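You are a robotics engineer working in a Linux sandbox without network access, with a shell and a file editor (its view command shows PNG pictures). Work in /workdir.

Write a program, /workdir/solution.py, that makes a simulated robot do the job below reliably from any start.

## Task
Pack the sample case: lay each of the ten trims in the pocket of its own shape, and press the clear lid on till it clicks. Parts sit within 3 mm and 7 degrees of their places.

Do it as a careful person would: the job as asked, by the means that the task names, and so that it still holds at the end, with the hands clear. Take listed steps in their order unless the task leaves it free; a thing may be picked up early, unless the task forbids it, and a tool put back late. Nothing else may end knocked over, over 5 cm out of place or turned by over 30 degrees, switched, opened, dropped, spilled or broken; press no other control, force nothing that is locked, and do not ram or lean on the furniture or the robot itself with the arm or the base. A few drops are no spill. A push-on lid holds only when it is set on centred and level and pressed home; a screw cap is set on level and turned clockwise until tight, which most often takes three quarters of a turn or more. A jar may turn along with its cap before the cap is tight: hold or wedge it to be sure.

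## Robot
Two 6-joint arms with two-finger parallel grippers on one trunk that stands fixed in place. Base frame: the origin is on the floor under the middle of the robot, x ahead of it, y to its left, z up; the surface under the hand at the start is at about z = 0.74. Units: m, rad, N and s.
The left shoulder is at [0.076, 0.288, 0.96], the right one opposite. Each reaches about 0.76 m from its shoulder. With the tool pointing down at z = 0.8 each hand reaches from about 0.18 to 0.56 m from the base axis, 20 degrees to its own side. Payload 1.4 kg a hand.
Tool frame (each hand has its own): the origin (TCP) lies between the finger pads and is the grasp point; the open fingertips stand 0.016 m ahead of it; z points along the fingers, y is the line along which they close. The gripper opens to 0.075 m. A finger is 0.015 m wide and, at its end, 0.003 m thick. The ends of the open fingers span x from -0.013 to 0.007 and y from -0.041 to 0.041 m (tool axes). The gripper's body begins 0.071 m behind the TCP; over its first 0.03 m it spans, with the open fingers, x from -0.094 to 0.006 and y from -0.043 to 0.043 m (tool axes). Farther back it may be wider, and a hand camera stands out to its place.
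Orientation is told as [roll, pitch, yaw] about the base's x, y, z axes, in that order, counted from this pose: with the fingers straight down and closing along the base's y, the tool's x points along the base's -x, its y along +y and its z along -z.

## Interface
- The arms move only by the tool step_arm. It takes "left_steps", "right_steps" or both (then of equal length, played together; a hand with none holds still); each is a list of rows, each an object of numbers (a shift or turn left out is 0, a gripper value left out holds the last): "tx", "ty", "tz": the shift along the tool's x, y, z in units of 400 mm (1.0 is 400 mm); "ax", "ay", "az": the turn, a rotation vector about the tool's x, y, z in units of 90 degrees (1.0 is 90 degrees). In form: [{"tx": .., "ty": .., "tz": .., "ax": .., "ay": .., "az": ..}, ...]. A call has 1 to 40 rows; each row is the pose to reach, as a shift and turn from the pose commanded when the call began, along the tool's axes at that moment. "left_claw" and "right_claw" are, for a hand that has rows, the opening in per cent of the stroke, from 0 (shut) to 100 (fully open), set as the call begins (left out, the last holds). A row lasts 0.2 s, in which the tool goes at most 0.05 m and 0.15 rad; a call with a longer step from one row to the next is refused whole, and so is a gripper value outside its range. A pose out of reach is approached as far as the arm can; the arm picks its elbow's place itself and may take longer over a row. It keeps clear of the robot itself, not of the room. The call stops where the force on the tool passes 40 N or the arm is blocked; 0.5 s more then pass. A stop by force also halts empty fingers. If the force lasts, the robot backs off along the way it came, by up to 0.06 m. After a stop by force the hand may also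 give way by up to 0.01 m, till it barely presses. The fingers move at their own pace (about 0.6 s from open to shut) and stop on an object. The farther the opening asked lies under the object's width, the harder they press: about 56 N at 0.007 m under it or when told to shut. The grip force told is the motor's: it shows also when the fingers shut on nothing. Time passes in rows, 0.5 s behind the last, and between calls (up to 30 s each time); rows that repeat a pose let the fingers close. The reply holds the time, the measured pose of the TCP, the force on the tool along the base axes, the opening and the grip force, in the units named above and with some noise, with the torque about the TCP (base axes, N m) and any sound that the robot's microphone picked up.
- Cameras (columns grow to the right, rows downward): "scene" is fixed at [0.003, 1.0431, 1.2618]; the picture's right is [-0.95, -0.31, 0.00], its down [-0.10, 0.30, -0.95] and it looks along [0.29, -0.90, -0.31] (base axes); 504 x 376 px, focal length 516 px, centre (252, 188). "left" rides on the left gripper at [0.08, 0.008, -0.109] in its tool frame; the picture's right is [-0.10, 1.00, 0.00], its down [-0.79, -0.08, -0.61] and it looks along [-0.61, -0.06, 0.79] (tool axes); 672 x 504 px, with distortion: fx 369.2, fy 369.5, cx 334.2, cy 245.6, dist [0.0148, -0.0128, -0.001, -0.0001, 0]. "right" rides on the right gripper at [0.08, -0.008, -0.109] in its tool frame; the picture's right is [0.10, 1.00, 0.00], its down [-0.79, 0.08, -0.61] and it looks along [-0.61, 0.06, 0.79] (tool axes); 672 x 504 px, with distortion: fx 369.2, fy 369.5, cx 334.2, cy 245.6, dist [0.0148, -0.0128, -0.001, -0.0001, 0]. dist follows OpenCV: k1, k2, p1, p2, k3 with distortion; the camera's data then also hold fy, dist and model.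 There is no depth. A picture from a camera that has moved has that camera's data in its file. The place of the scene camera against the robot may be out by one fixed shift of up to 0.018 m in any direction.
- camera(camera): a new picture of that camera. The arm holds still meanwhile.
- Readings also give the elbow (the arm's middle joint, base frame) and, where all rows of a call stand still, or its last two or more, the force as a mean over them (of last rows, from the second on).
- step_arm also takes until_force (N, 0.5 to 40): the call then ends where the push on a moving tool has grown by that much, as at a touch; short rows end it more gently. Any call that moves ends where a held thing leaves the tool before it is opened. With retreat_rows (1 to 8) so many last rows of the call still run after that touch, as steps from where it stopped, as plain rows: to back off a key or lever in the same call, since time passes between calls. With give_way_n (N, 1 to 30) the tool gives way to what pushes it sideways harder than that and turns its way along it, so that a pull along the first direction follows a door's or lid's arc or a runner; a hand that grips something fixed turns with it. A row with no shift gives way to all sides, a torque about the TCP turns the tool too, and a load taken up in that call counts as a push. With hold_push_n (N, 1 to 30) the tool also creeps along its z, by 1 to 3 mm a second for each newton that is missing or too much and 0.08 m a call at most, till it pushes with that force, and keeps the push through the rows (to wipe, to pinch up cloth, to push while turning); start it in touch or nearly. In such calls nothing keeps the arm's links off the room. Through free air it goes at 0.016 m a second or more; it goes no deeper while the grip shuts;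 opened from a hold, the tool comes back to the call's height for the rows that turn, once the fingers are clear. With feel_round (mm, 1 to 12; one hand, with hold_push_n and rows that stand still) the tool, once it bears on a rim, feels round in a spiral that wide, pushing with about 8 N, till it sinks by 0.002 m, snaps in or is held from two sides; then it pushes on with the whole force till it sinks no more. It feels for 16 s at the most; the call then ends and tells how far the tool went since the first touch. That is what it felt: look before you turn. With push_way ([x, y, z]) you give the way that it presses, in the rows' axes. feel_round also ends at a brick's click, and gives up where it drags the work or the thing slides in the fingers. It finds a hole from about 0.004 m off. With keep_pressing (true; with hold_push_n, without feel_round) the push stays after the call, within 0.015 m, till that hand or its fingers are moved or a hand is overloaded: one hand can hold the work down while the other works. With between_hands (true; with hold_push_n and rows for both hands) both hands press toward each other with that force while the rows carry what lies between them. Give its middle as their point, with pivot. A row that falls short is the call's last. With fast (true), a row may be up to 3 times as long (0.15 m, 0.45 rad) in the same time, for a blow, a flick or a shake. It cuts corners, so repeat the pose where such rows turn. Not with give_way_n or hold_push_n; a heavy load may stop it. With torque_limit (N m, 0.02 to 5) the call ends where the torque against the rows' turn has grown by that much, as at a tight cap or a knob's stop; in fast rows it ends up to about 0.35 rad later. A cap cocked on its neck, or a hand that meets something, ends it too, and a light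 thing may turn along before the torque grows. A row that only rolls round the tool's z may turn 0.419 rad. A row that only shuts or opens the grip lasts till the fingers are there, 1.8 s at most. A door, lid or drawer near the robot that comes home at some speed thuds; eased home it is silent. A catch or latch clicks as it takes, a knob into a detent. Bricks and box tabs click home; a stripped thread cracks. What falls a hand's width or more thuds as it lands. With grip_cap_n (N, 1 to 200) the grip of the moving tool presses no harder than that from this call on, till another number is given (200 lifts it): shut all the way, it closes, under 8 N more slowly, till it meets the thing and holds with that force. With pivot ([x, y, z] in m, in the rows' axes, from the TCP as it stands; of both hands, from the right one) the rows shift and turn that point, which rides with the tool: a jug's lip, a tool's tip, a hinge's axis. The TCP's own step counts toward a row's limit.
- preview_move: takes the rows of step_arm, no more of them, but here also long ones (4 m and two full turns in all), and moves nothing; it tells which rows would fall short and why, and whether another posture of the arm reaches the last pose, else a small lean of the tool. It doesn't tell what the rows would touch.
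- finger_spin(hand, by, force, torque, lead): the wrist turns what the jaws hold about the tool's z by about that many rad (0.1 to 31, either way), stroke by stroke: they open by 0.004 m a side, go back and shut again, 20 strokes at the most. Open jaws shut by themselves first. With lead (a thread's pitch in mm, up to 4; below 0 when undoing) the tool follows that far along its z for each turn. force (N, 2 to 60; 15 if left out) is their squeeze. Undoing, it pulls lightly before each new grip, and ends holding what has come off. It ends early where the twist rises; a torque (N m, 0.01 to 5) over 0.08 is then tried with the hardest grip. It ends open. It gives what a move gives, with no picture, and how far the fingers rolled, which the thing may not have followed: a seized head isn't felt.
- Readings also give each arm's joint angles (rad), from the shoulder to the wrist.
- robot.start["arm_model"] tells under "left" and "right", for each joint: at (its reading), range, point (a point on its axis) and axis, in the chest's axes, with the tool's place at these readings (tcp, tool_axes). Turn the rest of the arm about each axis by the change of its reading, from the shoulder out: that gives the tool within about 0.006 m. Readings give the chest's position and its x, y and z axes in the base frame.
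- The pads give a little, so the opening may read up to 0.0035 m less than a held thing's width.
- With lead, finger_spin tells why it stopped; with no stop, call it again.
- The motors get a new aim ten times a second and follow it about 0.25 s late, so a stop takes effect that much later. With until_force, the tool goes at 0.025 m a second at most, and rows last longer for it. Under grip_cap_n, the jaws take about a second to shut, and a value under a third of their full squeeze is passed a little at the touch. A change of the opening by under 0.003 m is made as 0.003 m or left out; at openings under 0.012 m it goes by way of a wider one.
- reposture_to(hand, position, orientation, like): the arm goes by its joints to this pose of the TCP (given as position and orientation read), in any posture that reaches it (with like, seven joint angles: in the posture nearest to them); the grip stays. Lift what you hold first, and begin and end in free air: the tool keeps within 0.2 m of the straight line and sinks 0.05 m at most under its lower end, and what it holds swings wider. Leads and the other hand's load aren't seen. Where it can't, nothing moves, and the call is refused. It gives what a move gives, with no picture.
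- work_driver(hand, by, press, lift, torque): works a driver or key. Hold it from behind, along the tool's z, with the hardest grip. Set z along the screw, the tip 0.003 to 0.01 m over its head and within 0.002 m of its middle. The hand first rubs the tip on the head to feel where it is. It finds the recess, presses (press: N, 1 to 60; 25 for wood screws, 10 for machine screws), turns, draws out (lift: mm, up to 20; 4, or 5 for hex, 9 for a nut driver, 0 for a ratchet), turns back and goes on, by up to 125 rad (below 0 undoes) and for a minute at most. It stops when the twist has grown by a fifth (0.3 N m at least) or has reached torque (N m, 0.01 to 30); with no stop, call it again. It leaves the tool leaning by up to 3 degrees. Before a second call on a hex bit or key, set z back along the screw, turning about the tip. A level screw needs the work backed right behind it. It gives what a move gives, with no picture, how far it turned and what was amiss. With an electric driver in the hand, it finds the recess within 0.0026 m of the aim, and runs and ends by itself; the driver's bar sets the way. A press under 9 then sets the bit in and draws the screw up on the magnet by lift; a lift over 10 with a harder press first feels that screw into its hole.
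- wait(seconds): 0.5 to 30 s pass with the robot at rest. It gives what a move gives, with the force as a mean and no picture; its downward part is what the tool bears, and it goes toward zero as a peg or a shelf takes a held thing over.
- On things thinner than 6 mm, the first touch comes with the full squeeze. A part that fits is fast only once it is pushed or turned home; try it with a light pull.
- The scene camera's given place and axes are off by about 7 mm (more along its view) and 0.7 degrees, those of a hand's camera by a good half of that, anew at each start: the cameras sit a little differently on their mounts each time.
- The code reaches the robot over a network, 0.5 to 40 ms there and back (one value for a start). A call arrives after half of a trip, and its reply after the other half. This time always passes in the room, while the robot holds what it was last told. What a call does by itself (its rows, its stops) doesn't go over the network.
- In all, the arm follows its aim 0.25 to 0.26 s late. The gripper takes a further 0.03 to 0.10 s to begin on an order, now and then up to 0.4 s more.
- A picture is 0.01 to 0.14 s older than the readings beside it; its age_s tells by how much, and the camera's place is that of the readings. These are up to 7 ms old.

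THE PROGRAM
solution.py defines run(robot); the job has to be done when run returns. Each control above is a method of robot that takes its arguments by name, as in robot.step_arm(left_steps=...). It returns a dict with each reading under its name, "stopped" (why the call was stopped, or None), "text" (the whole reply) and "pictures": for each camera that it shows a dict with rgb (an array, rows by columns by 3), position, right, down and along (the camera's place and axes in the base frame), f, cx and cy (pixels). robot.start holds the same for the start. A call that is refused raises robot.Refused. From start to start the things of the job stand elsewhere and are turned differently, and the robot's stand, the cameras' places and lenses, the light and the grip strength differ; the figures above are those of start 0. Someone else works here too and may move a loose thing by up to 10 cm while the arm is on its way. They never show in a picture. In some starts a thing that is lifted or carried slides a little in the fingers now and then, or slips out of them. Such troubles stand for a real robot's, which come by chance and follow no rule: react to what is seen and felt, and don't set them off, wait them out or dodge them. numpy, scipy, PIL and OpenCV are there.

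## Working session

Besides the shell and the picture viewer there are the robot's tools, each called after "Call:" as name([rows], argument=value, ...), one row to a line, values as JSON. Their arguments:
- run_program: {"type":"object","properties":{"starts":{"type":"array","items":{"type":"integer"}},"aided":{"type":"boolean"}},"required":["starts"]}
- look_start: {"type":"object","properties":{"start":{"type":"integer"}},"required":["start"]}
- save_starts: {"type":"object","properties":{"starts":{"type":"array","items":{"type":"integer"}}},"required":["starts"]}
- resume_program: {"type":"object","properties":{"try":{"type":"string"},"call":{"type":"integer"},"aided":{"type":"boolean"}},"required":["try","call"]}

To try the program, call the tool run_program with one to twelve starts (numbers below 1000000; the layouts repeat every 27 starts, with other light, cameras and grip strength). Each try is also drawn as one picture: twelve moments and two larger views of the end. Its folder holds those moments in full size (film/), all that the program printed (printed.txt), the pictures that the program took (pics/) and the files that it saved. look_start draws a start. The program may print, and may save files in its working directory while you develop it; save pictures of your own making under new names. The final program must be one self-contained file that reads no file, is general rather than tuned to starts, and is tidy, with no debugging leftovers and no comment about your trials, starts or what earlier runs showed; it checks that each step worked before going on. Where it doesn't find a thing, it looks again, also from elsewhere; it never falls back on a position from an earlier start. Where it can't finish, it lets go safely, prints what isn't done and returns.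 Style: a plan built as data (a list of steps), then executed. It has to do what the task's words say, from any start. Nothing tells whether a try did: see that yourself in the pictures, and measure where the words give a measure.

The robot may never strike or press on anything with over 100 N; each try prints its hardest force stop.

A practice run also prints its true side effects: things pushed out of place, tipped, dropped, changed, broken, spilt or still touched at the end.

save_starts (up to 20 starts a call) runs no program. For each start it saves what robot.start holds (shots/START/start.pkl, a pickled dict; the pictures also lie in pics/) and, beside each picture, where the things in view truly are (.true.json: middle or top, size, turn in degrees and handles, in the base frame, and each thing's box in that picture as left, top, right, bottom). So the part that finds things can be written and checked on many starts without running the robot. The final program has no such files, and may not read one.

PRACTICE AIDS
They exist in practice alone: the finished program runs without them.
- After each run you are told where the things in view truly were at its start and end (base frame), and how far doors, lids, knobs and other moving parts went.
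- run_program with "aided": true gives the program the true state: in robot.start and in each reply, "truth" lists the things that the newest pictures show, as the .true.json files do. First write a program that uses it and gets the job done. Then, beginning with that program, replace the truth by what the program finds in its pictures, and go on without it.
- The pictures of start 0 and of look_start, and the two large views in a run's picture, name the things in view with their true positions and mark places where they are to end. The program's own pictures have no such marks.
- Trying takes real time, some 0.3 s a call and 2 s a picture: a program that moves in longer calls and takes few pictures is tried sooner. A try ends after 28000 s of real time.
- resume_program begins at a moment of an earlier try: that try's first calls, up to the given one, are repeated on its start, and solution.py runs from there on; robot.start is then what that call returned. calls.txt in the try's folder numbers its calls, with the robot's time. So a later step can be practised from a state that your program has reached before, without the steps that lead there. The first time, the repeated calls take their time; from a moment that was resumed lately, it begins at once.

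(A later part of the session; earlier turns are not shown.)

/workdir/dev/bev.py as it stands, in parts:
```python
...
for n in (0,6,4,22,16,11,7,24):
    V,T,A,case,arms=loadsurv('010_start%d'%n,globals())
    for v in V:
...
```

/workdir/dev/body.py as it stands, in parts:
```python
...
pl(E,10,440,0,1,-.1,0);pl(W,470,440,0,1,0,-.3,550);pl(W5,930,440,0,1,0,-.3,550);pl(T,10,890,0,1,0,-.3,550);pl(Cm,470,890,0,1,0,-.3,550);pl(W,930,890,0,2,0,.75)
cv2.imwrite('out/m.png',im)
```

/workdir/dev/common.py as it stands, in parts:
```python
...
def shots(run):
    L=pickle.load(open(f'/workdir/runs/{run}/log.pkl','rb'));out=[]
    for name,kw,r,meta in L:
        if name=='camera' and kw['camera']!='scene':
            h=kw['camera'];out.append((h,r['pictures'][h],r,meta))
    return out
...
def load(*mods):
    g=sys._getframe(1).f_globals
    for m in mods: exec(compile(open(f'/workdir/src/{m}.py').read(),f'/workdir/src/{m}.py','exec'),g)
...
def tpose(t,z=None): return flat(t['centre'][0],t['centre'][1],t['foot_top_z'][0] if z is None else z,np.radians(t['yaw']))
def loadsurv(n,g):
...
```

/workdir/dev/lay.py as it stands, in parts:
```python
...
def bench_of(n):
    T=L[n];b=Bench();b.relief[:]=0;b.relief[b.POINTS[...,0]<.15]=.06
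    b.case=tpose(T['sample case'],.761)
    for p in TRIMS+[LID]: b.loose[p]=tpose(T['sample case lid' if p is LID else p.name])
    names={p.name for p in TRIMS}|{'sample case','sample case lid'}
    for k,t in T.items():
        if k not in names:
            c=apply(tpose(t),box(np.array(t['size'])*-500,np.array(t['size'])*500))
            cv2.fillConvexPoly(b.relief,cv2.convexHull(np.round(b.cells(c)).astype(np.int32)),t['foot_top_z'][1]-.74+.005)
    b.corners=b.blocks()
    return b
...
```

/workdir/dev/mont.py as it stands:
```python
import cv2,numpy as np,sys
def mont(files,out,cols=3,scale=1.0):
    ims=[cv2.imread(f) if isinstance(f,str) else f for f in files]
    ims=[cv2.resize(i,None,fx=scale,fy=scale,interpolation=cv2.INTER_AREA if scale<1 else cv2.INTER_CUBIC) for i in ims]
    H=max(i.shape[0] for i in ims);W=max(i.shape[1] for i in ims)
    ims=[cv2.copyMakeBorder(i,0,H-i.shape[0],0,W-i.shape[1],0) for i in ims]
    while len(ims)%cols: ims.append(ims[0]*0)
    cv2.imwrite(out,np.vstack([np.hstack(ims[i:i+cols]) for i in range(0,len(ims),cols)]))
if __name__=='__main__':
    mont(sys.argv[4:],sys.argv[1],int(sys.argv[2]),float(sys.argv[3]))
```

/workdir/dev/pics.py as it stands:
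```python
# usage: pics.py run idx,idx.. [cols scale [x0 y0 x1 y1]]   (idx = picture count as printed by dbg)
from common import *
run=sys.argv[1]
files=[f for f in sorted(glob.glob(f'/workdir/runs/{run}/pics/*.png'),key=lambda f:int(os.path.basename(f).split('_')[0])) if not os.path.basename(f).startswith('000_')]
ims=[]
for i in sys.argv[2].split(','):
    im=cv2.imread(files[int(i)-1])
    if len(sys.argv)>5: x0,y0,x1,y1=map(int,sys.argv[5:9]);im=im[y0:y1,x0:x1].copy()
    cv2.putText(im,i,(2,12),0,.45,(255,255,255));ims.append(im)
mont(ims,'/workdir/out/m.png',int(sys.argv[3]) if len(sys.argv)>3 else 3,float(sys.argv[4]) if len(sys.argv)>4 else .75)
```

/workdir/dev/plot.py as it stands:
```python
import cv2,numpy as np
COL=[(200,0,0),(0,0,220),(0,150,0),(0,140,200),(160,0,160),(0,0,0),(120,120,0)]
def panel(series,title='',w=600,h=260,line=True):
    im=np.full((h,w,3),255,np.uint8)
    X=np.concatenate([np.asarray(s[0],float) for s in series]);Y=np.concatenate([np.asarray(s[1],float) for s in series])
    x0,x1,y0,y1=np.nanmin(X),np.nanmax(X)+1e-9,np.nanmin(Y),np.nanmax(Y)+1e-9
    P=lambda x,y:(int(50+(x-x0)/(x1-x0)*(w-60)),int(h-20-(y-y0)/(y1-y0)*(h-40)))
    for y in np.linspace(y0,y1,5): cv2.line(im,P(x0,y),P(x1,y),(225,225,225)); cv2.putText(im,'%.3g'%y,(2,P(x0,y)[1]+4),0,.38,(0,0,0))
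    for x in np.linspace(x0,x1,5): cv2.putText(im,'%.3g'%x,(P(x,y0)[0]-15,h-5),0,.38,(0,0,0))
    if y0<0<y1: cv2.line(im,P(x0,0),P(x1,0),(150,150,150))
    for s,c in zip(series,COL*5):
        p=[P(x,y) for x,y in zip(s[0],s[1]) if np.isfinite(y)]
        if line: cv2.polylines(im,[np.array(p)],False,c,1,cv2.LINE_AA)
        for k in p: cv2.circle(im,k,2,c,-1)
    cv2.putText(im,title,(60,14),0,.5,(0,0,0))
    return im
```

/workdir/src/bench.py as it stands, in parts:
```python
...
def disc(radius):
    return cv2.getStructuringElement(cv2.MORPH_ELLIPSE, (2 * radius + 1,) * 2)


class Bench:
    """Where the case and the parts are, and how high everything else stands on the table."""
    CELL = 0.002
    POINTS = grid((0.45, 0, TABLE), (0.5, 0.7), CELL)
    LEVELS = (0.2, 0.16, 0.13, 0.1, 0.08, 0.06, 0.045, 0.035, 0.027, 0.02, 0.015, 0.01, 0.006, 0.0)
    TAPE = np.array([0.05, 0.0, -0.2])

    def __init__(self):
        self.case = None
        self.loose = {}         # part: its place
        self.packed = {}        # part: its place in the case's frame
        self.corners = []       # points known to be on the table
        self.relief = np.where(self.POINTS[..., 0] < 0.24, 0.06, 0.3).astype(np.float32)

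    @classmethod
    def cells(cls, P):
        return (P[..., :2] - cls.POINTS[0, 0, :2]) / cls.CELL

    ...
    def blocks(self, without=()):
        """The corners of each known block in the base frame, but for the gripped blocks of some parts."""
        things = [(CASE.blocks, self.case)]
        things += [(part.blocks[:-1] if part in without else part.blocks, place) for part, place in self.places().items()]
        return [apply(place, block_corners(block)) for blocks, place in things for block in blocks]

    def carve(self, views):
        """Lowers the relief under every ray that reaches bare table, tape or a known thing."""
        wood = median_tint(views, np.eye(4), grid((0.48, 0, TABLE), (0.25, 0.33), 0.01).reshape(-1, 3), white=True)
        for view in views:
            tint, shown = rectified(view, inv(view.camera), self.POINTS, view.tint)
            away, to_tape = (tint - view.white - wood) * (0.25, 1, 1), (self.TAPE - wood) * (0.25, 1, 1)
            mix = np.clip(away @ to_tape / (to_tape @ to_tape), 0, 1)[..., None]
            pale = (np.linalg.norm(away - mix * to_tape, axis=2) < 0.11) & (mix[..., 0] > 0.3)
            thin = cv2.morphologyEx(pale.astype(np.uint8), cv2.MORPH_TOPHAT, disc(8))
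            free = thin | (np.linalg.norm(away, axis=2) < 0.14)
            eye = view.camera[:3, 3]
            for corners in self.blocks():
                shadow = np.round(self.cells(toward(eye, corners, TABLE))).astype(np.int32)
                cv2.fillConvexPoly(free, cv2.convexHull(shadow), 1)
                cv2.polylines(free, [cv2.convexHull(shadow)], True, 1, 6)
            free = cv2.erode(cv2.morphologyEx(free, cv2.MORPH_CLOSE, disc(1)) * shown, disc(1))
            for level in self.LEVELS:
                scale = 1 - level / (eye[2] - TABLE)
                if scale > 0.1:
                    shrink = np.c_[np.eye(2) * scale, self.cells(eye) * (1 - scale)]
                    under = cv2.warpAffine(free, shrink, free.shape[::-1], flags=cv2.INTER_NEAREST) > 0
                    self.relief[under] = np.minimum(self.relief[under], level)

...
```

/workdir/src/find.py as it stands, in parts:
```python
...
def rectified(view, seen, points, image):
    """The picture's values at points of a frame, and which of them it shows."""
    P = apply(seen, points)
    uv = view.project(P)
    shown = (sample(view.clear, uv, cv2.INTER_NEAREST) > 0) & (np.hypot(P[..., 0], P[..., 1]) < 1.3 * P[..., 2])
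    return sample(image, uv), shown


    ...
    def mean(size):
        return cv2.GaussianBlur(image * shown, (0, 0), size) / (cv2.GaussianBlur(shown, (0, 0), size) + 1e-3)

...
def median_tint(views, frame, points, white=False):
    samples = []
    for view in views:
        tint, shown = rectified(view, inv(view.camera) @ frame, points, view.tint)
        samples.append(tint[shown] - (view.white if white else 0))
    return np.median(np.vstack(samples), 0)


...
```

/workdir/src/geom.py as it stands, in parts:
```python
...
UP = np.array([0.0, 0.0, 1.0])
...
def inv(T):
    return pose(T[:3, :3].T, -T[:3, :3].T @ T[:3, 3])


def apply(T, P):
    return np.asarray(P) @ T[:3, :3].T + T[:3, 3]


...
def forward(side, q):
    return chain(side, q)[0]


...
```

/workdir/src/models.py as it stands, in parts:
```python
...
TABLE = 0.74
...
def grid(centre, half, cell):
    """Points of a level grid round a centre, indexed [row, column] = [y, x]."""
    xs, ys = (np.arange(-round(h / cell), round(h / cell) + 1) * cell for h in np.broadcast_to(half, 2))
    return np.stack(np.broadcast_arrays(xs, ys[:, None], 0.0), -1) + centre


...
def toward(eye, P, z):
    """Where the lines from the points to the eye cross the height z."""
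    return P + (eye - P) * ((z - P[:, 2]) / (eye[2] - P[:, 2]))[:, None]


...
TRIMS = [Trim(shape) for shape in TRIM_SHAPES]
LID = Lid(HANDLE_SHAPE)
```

```bash
cd /workdir
cat > dev/rel.py <<'E'
from common import *
ims=[]
for run in sys.argv[1:]:
    log,notes=pickle.load(open(f'runs/{run}/log.pkl','rb'))
    r=[n for n in notes if n[0]=='bench'][-1][3]['relief']
    im=cv2.applyColorMap((np.sqrt(np.clip(r/.2,0,1))*255).astype(np.uint8),cv2.COLORMAP_TURBO).transpose(1,0,2)[::-1,::-1].copy()
    for x in np.arange(0,1,.1): cv2.putText(im,'%.1f'%x,(0,int((.95-x)/.002)),0,.4,(255,255,255))
    for y in np.arange(-.6,.7,.2): cv2.putText(im,'%.1f'%y,(int((.7-y)/.002)-10,495),0,.4,(255,255,255))
    cv2.putText(im,run,(300,12),0,.45,(255,255,255));ims.append(im)
mont(ims,'out/m.png',2,1)
E
python dev/rel.py 016_start24 016_start7 016_start16 016_start11
```

```text
(no output)
```

View /workdir/out/m.png

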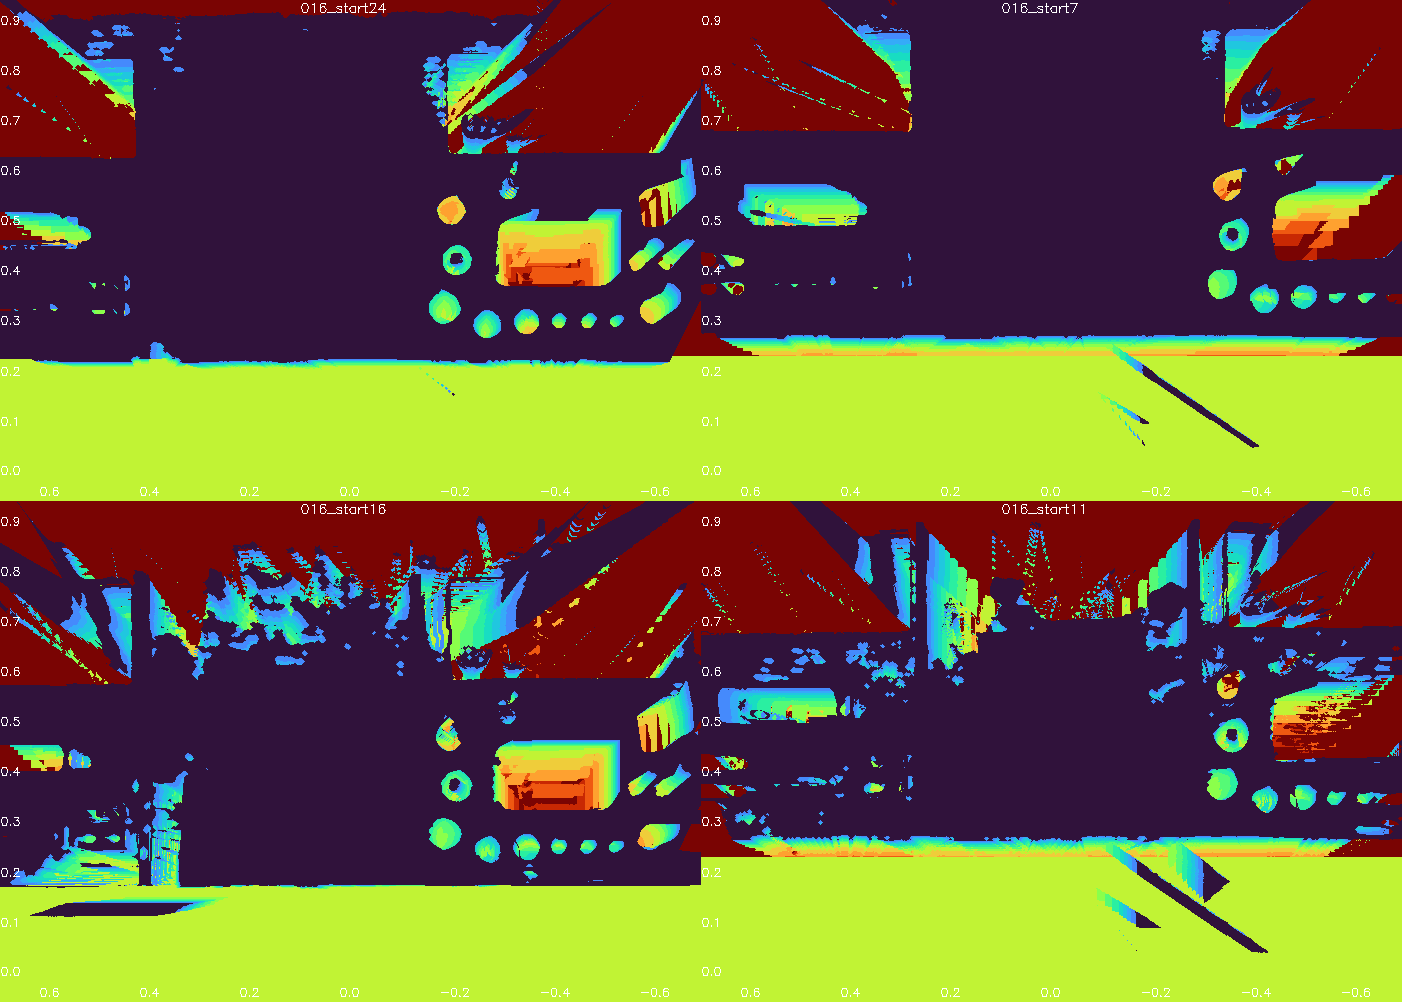

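```bash
cd /workdir; python dev/pics.py 016_start11 3,4,5,17,18,2 3 0.65; cp out/m.png out/a.png; python dev/pics.py 016_start16 1,4,5,16,17,18 3 0.65; python -c "
import cv2,numpy as np;cv2.imwrite('out/m.png',np.vstack([cv2.imread('out/a.png'),cv2.imread('out/m.png')]))"
```

```text
(no output)
```

View /workdir/out/m.png

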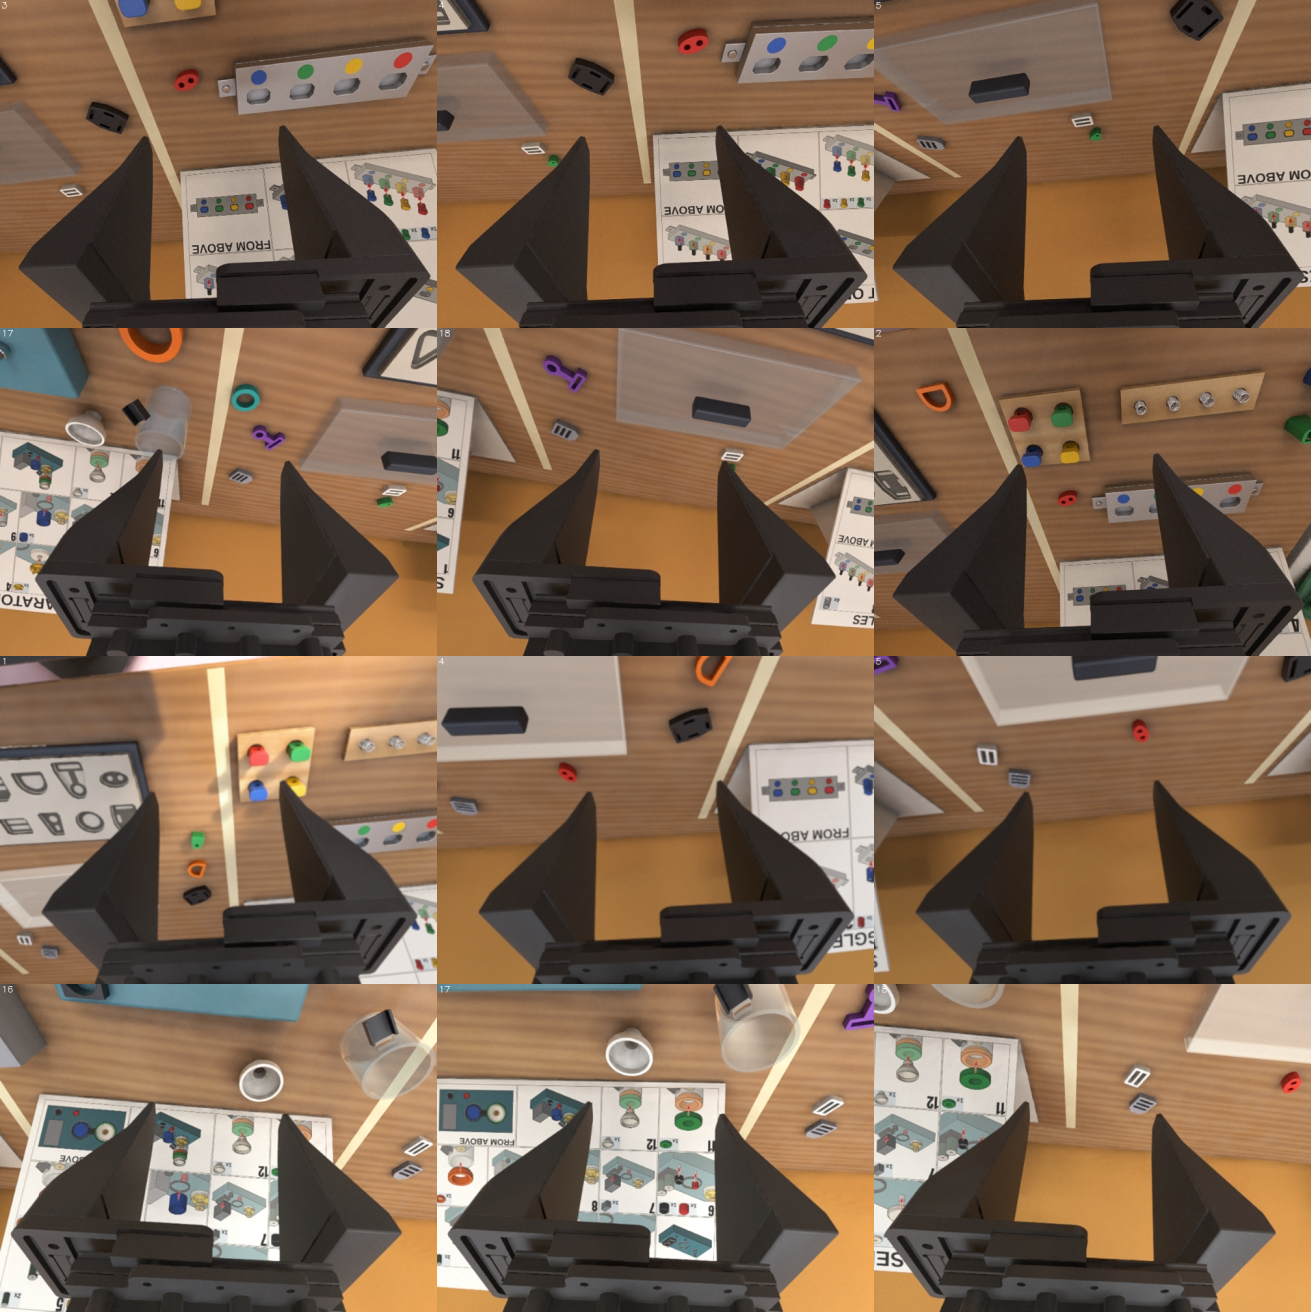

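```bash
cd /workdir; cat > dev/wood.py <<'E'
from common import *
load('shapes','view','models','find','arm','calib','bench')
im=np.full((1000,1600,3),255,np.uint8)
for k,n in enumerate((0,6,7,11,4,22,24,16)):
    V,T,A,case,arms=loadsurv('010_start%d'%n,globals())
    wood=median_tint(V,np.eye(4),grid((0.48,0,TABLE),(0.25,0.33),0.01).reshape(-1,3),white=True);print(n,wood)
    c=np.mean([t['centre'] for nm,t in T.items() if 'toggle button' in nm],0)
    y0=T['blue toggle button']['centre'][1]-.301;x0=T['blue toggle button']['centre'][0]-.324
    regs={'near':(grid((x0+.35,y0,TABLE),(.15,.22),.01),(150,150,150)),'far':(grid((x0+.72,y0,TABLE),(.06,.22),.008),(0,0,255)),
      'board':(np.r_[grid((x0+.30,y0+.325,TABLE+.012),(.04,.004),.002).reshape(-1,3),grid((x0+.30,y0+.325,TABLE+.012),(.004,.04),.002).reshape(-1,3)],(255,0,0)),
      'tape':(grid((x0+.55,y0+.245,TABLE),(.2,.002),.002),(0,200,0))}
    ox,oy=(k%4)*400,(k//4)*500
    for nm,(P,col) in regs.items():
        P=apply(A,P.reshape(-1,3))
        for v in V:
            t,s=rectified(v,inv(v.camera),P,v.tint);t=t[s]-v.white-wood
            for p in t[::max(1,len(t)//60)]:
                cv2.circle(im,(int(ox+200+p[1]*350),int(oy+125-p[2]*250)),1,col,-1)
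                cv2.circle(im,(int(ox+200+p[1]*350),int(oy+375-p[0]*120)),1,col,-1)
    for g in (-.4,-.2,0,.2,.4):
        cv2.line(im,(int(ox+200+g*350),oy),(int(ox+200+g*350),oy+500),(230,200,200));cv2.line(im,(ox,int(oy+125-g*250)),(ox+400,int(oy+125-g*250)),(230,200,200))
    cv2.line(im,(ox,oy+375),(ox+400,oy+375),(0,0,0));cv2.rectangle(im,(ox,oy),(ox+400,oy+500),(0,0,0));cv2.putText(im,str(n),(ox+5,oy+15),0,.5,(0,0,0))
cv2.imwrite('out/m.png',im)
E
python dev/wood.py
```

```text
0 [-0.43  0.2  -0.19]
6 [-0.35   0.216 -0.226]
7 [-0.438  0.221 -0.218]
11 [-0.457  0.165 -0.133]
4 [-0.445  0.193 -0.189]
22 [-0.383  0.205 -0.191]
24 [-0.43   0.216 -0.207]
16 [-0.432  0.182 -0.169]
```

View /workdir/out/m.png

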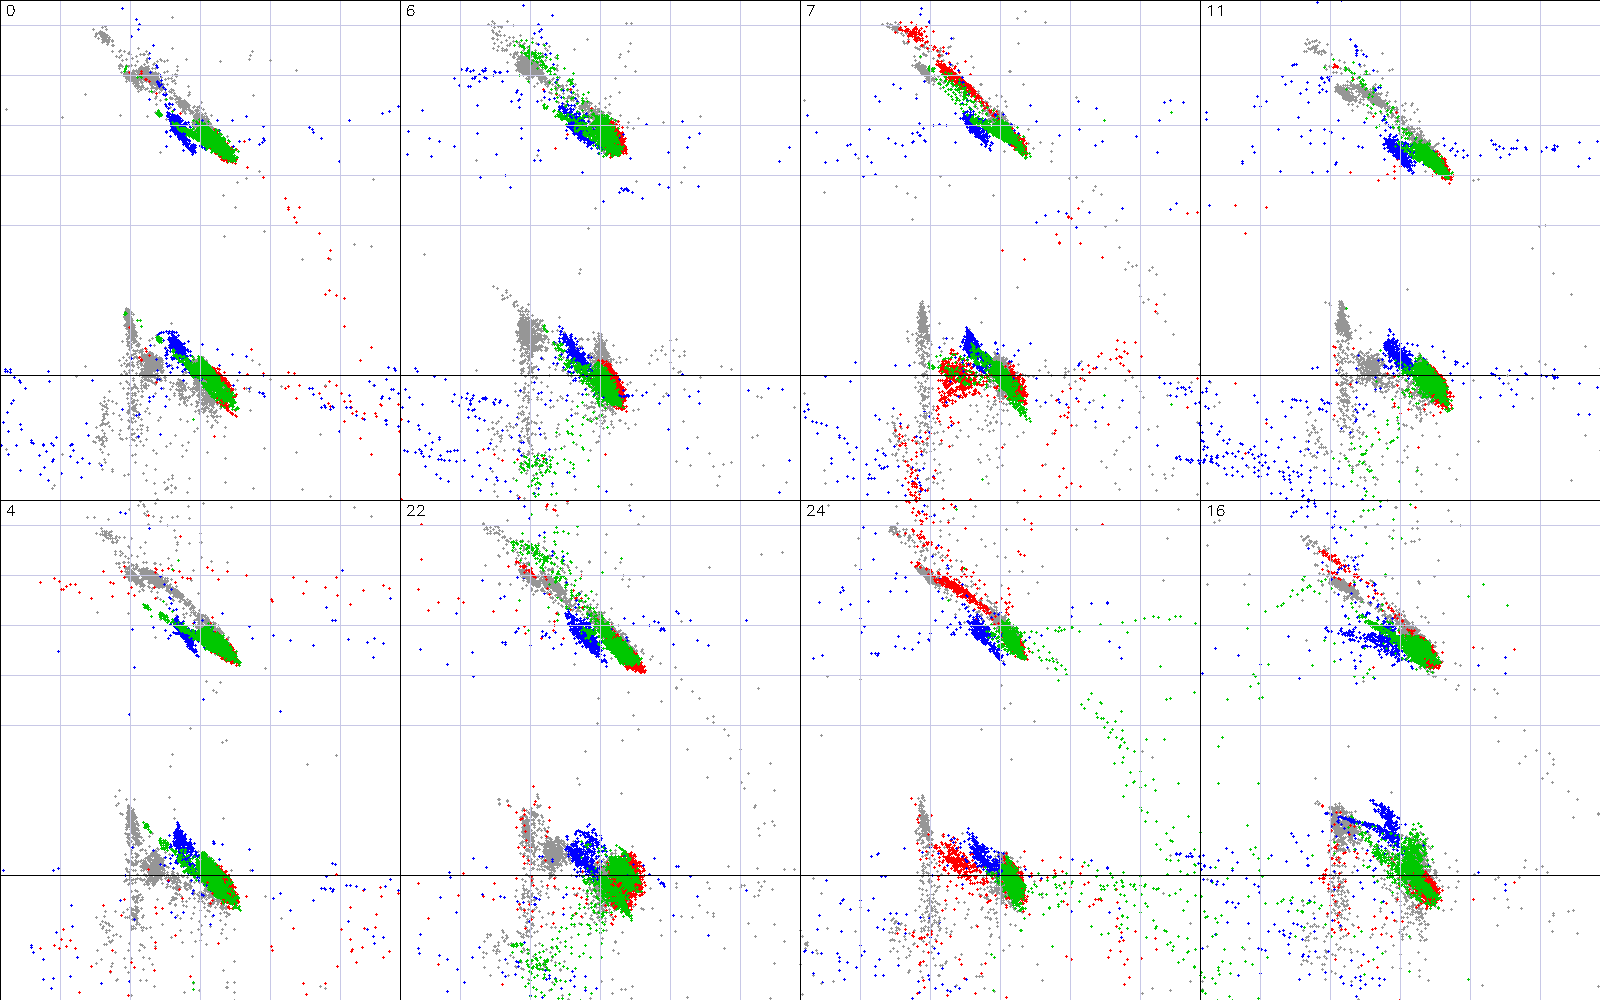

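```bash
cd /workdir; python - <<'E'
s=open('src/bench.py').read()
i=s.index('    def carve(');j=s.index('            for level in self.LEVELS')
s=s[:i]+'''    def covered(self, eye):
        """The cells that known things hide from a point of view."""
        mask = np.zeros(self.relief.shape, np.uint8)
        for corners in self.blocks():
            shadow = cv2.convexHull(np.round(self.cells(toward(eye, corners, TABLE))).astype(np.int32))
            cv2.fillConvexPoly(mask, shadow, 1)
        return cv2.dilate(mask, disc(3))

    def carve(self, views):
        """Lowers the relief under every ray that reaches bare table, tape or a known thing."""
        middle = np.all(np.abs(self.POINTS[..., :2] - self.case[:2, 3] - (0.12, 0)) < 0.22, 2)
        wood = median_tint(views, np.eye(4), self.POINTS[middle & (self.covered(10 * UP) == 0)][::9], white=True)
        for view in views:
            eye = view.camera[:3, 3]
            tint, shown = rectified(view, inv(view.camera), self.POINTS, view.tint)
            away, to_tape = cv2.blur(tint, (3, 3)) - view.white - wood, self.TAPE - wood
            mix = np.clip(away @ to_tape / (to_tape @ to_tape), 0, 1)[..., None]
            pale = (np.linalg.norm((away - mix * to_tape) * (0.2, 1, 1), axis=2) < 0.11) & (mix[..., 0] > 0.3)
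            bare = np.linalg.norm(away @ self.GRAIN, axis=2) < 1
            free = cv2.morphologyEx(pale.astype(np.uint8), cv2.MORPH_TOPHAT, disc(8)) | bare | self.covered(eye)
            free = cv2.erode(cv2.morphologyEx(free, cv2.MORPH_CLOSE, disc(1)) * shown, disc(1))
'''+s[j:]
s=s.replace('''    TAPE = np.array([0.05, 0.0, -0.2])
''','''    TAPE = np.array([0.05, 0.0, -0.2])
    # Wood varies most in brightness, less in how deep its colour is, and least in hue.
    GRAIN = np.array([(1, 0, 0), (0, 0.55, 0.83), (0, -0.83, 0.55)]) / (0.8, 0.2, 0.05)
''')
open('src/bench.py','w').write(s)
E
cat > dev/rel2.py <<'E'
from common import *
load('shapes','view','models','find','arm','calib','bench')
ims=[]
for n in sys.argv[1:]:
    V,T,A,case,arms=loadsurv('010_start%s'%n,globals())
    b=Bench();b.case=case
    for p in TRIMS+[LID]: b.loose[p]=A@tpose(T['sample case lid' if p is LID else p.name])
    t0=time.time();b.carve(V);r=b.relief;print(time.time()-t0)
    im=cv2.applyColorMap((np.sqrt(np.clip(r/.2,0,1))*255).astype(np.uint8),cv2.COLORMAP_TURBO)
    for c in b.blocks(): cv2.polylines(im,[cv2.convexHull(np.round(b.cells(c)).astype(np.int32))],True,(255,255,255))
    im=im.transpose(1,0,2)[::-1,::-1][:430,50:650].copy()
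    cv2.putText(im,n,(300,12),0,.45,(255,255,255));ims.append(im)
mont(ims,'out/m.png',3,.85)
E
python dev/rel2.py 0 6 7 11 4 22 24 16
```

```text
1.950239658355713
1.688110589981079
1.4141261577606201
1.3926856517791748
1.836402416229248
1.72735595703125
1.4949707984924316
1.6038951873779297
```

View /workdir/out/m.png

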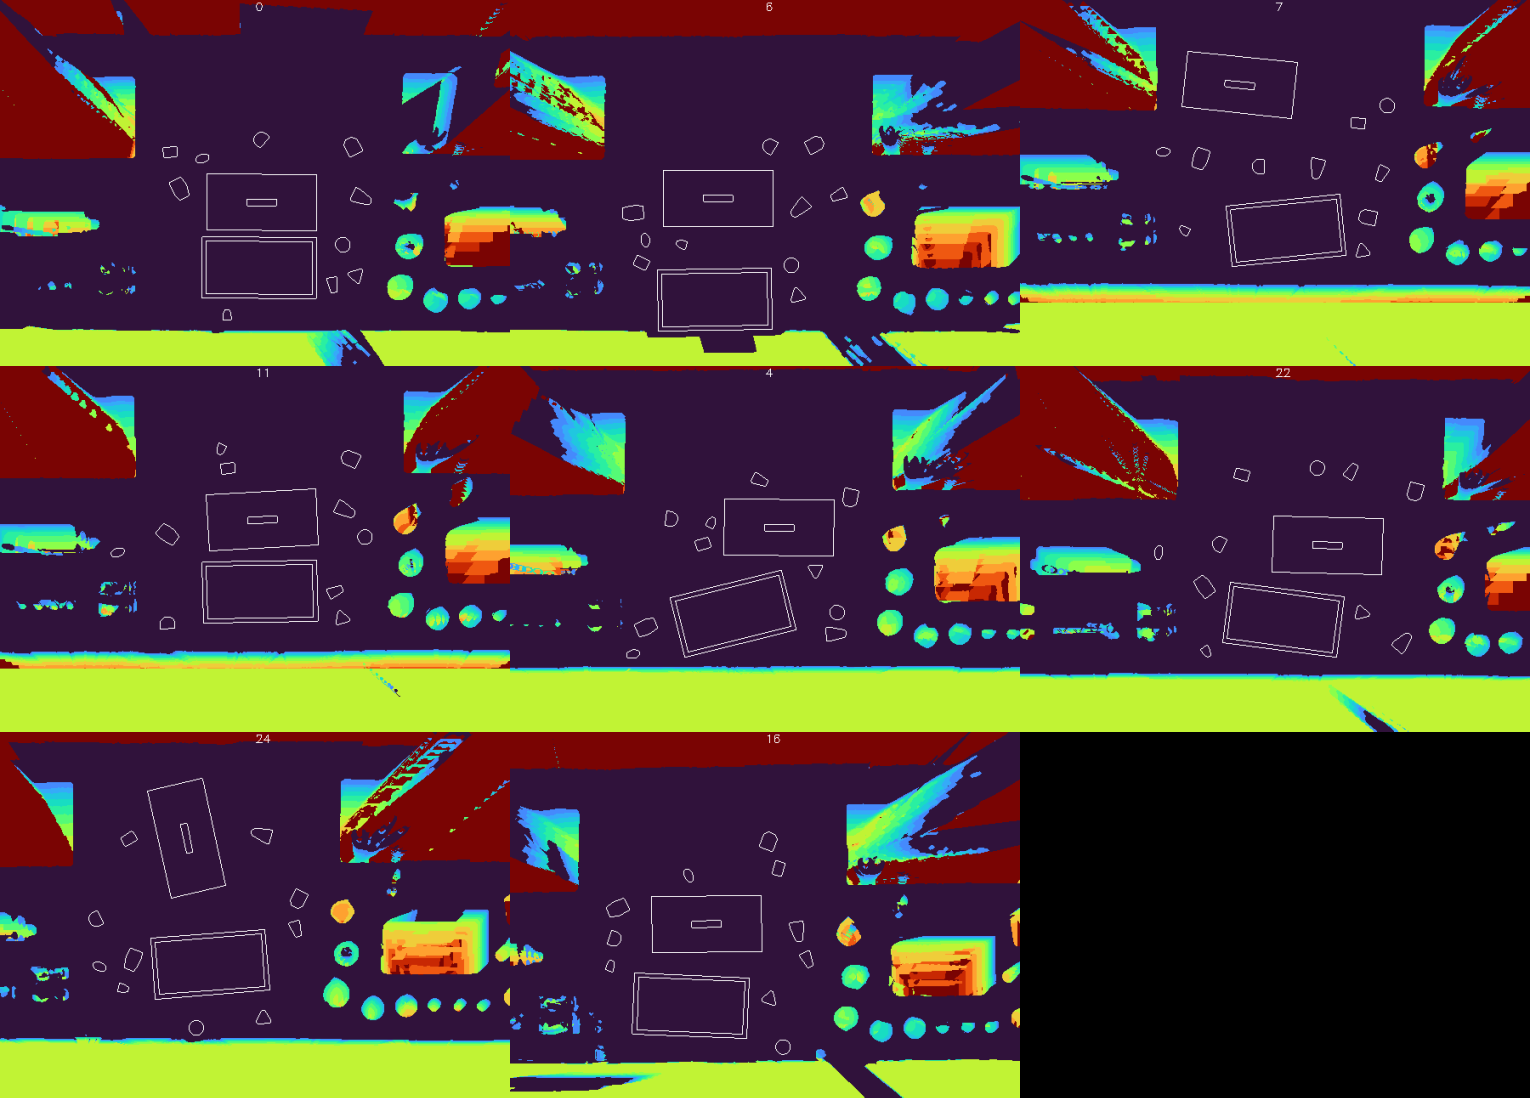

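```bash
cd /workdir; python - <<'E'
s=open('src/bench.py').read()
i=s.index('            bare = np.linalg');j=s.index('            for level in self.LEVELS')
s=s[:i]+'''            bare, known = (np.linalg.norm(away @ self.GRAIN, axis=2) < 1).astype(np.uint8), self.covered(eye)
            free = bare | known | pale & cv2.morphologyEx(bare | known, cv2.MORPH_CLOSE, disc(9))
            free = cv2.erode(cv2.morphologyEx(free, cv2.MORPH_CLOSE, disc(1)) * shown, disc(1))
            regions = cv2.connectedComponents(free)[1]
            free &= np.isin(regions, regions[known > 0])
'''+s[j:]
open('src/bench.py','w').write(s)
E
python dev/rel2.py 0 6 7 11 4 22 24 16 >/dev/null
```

```text
(no output)
```

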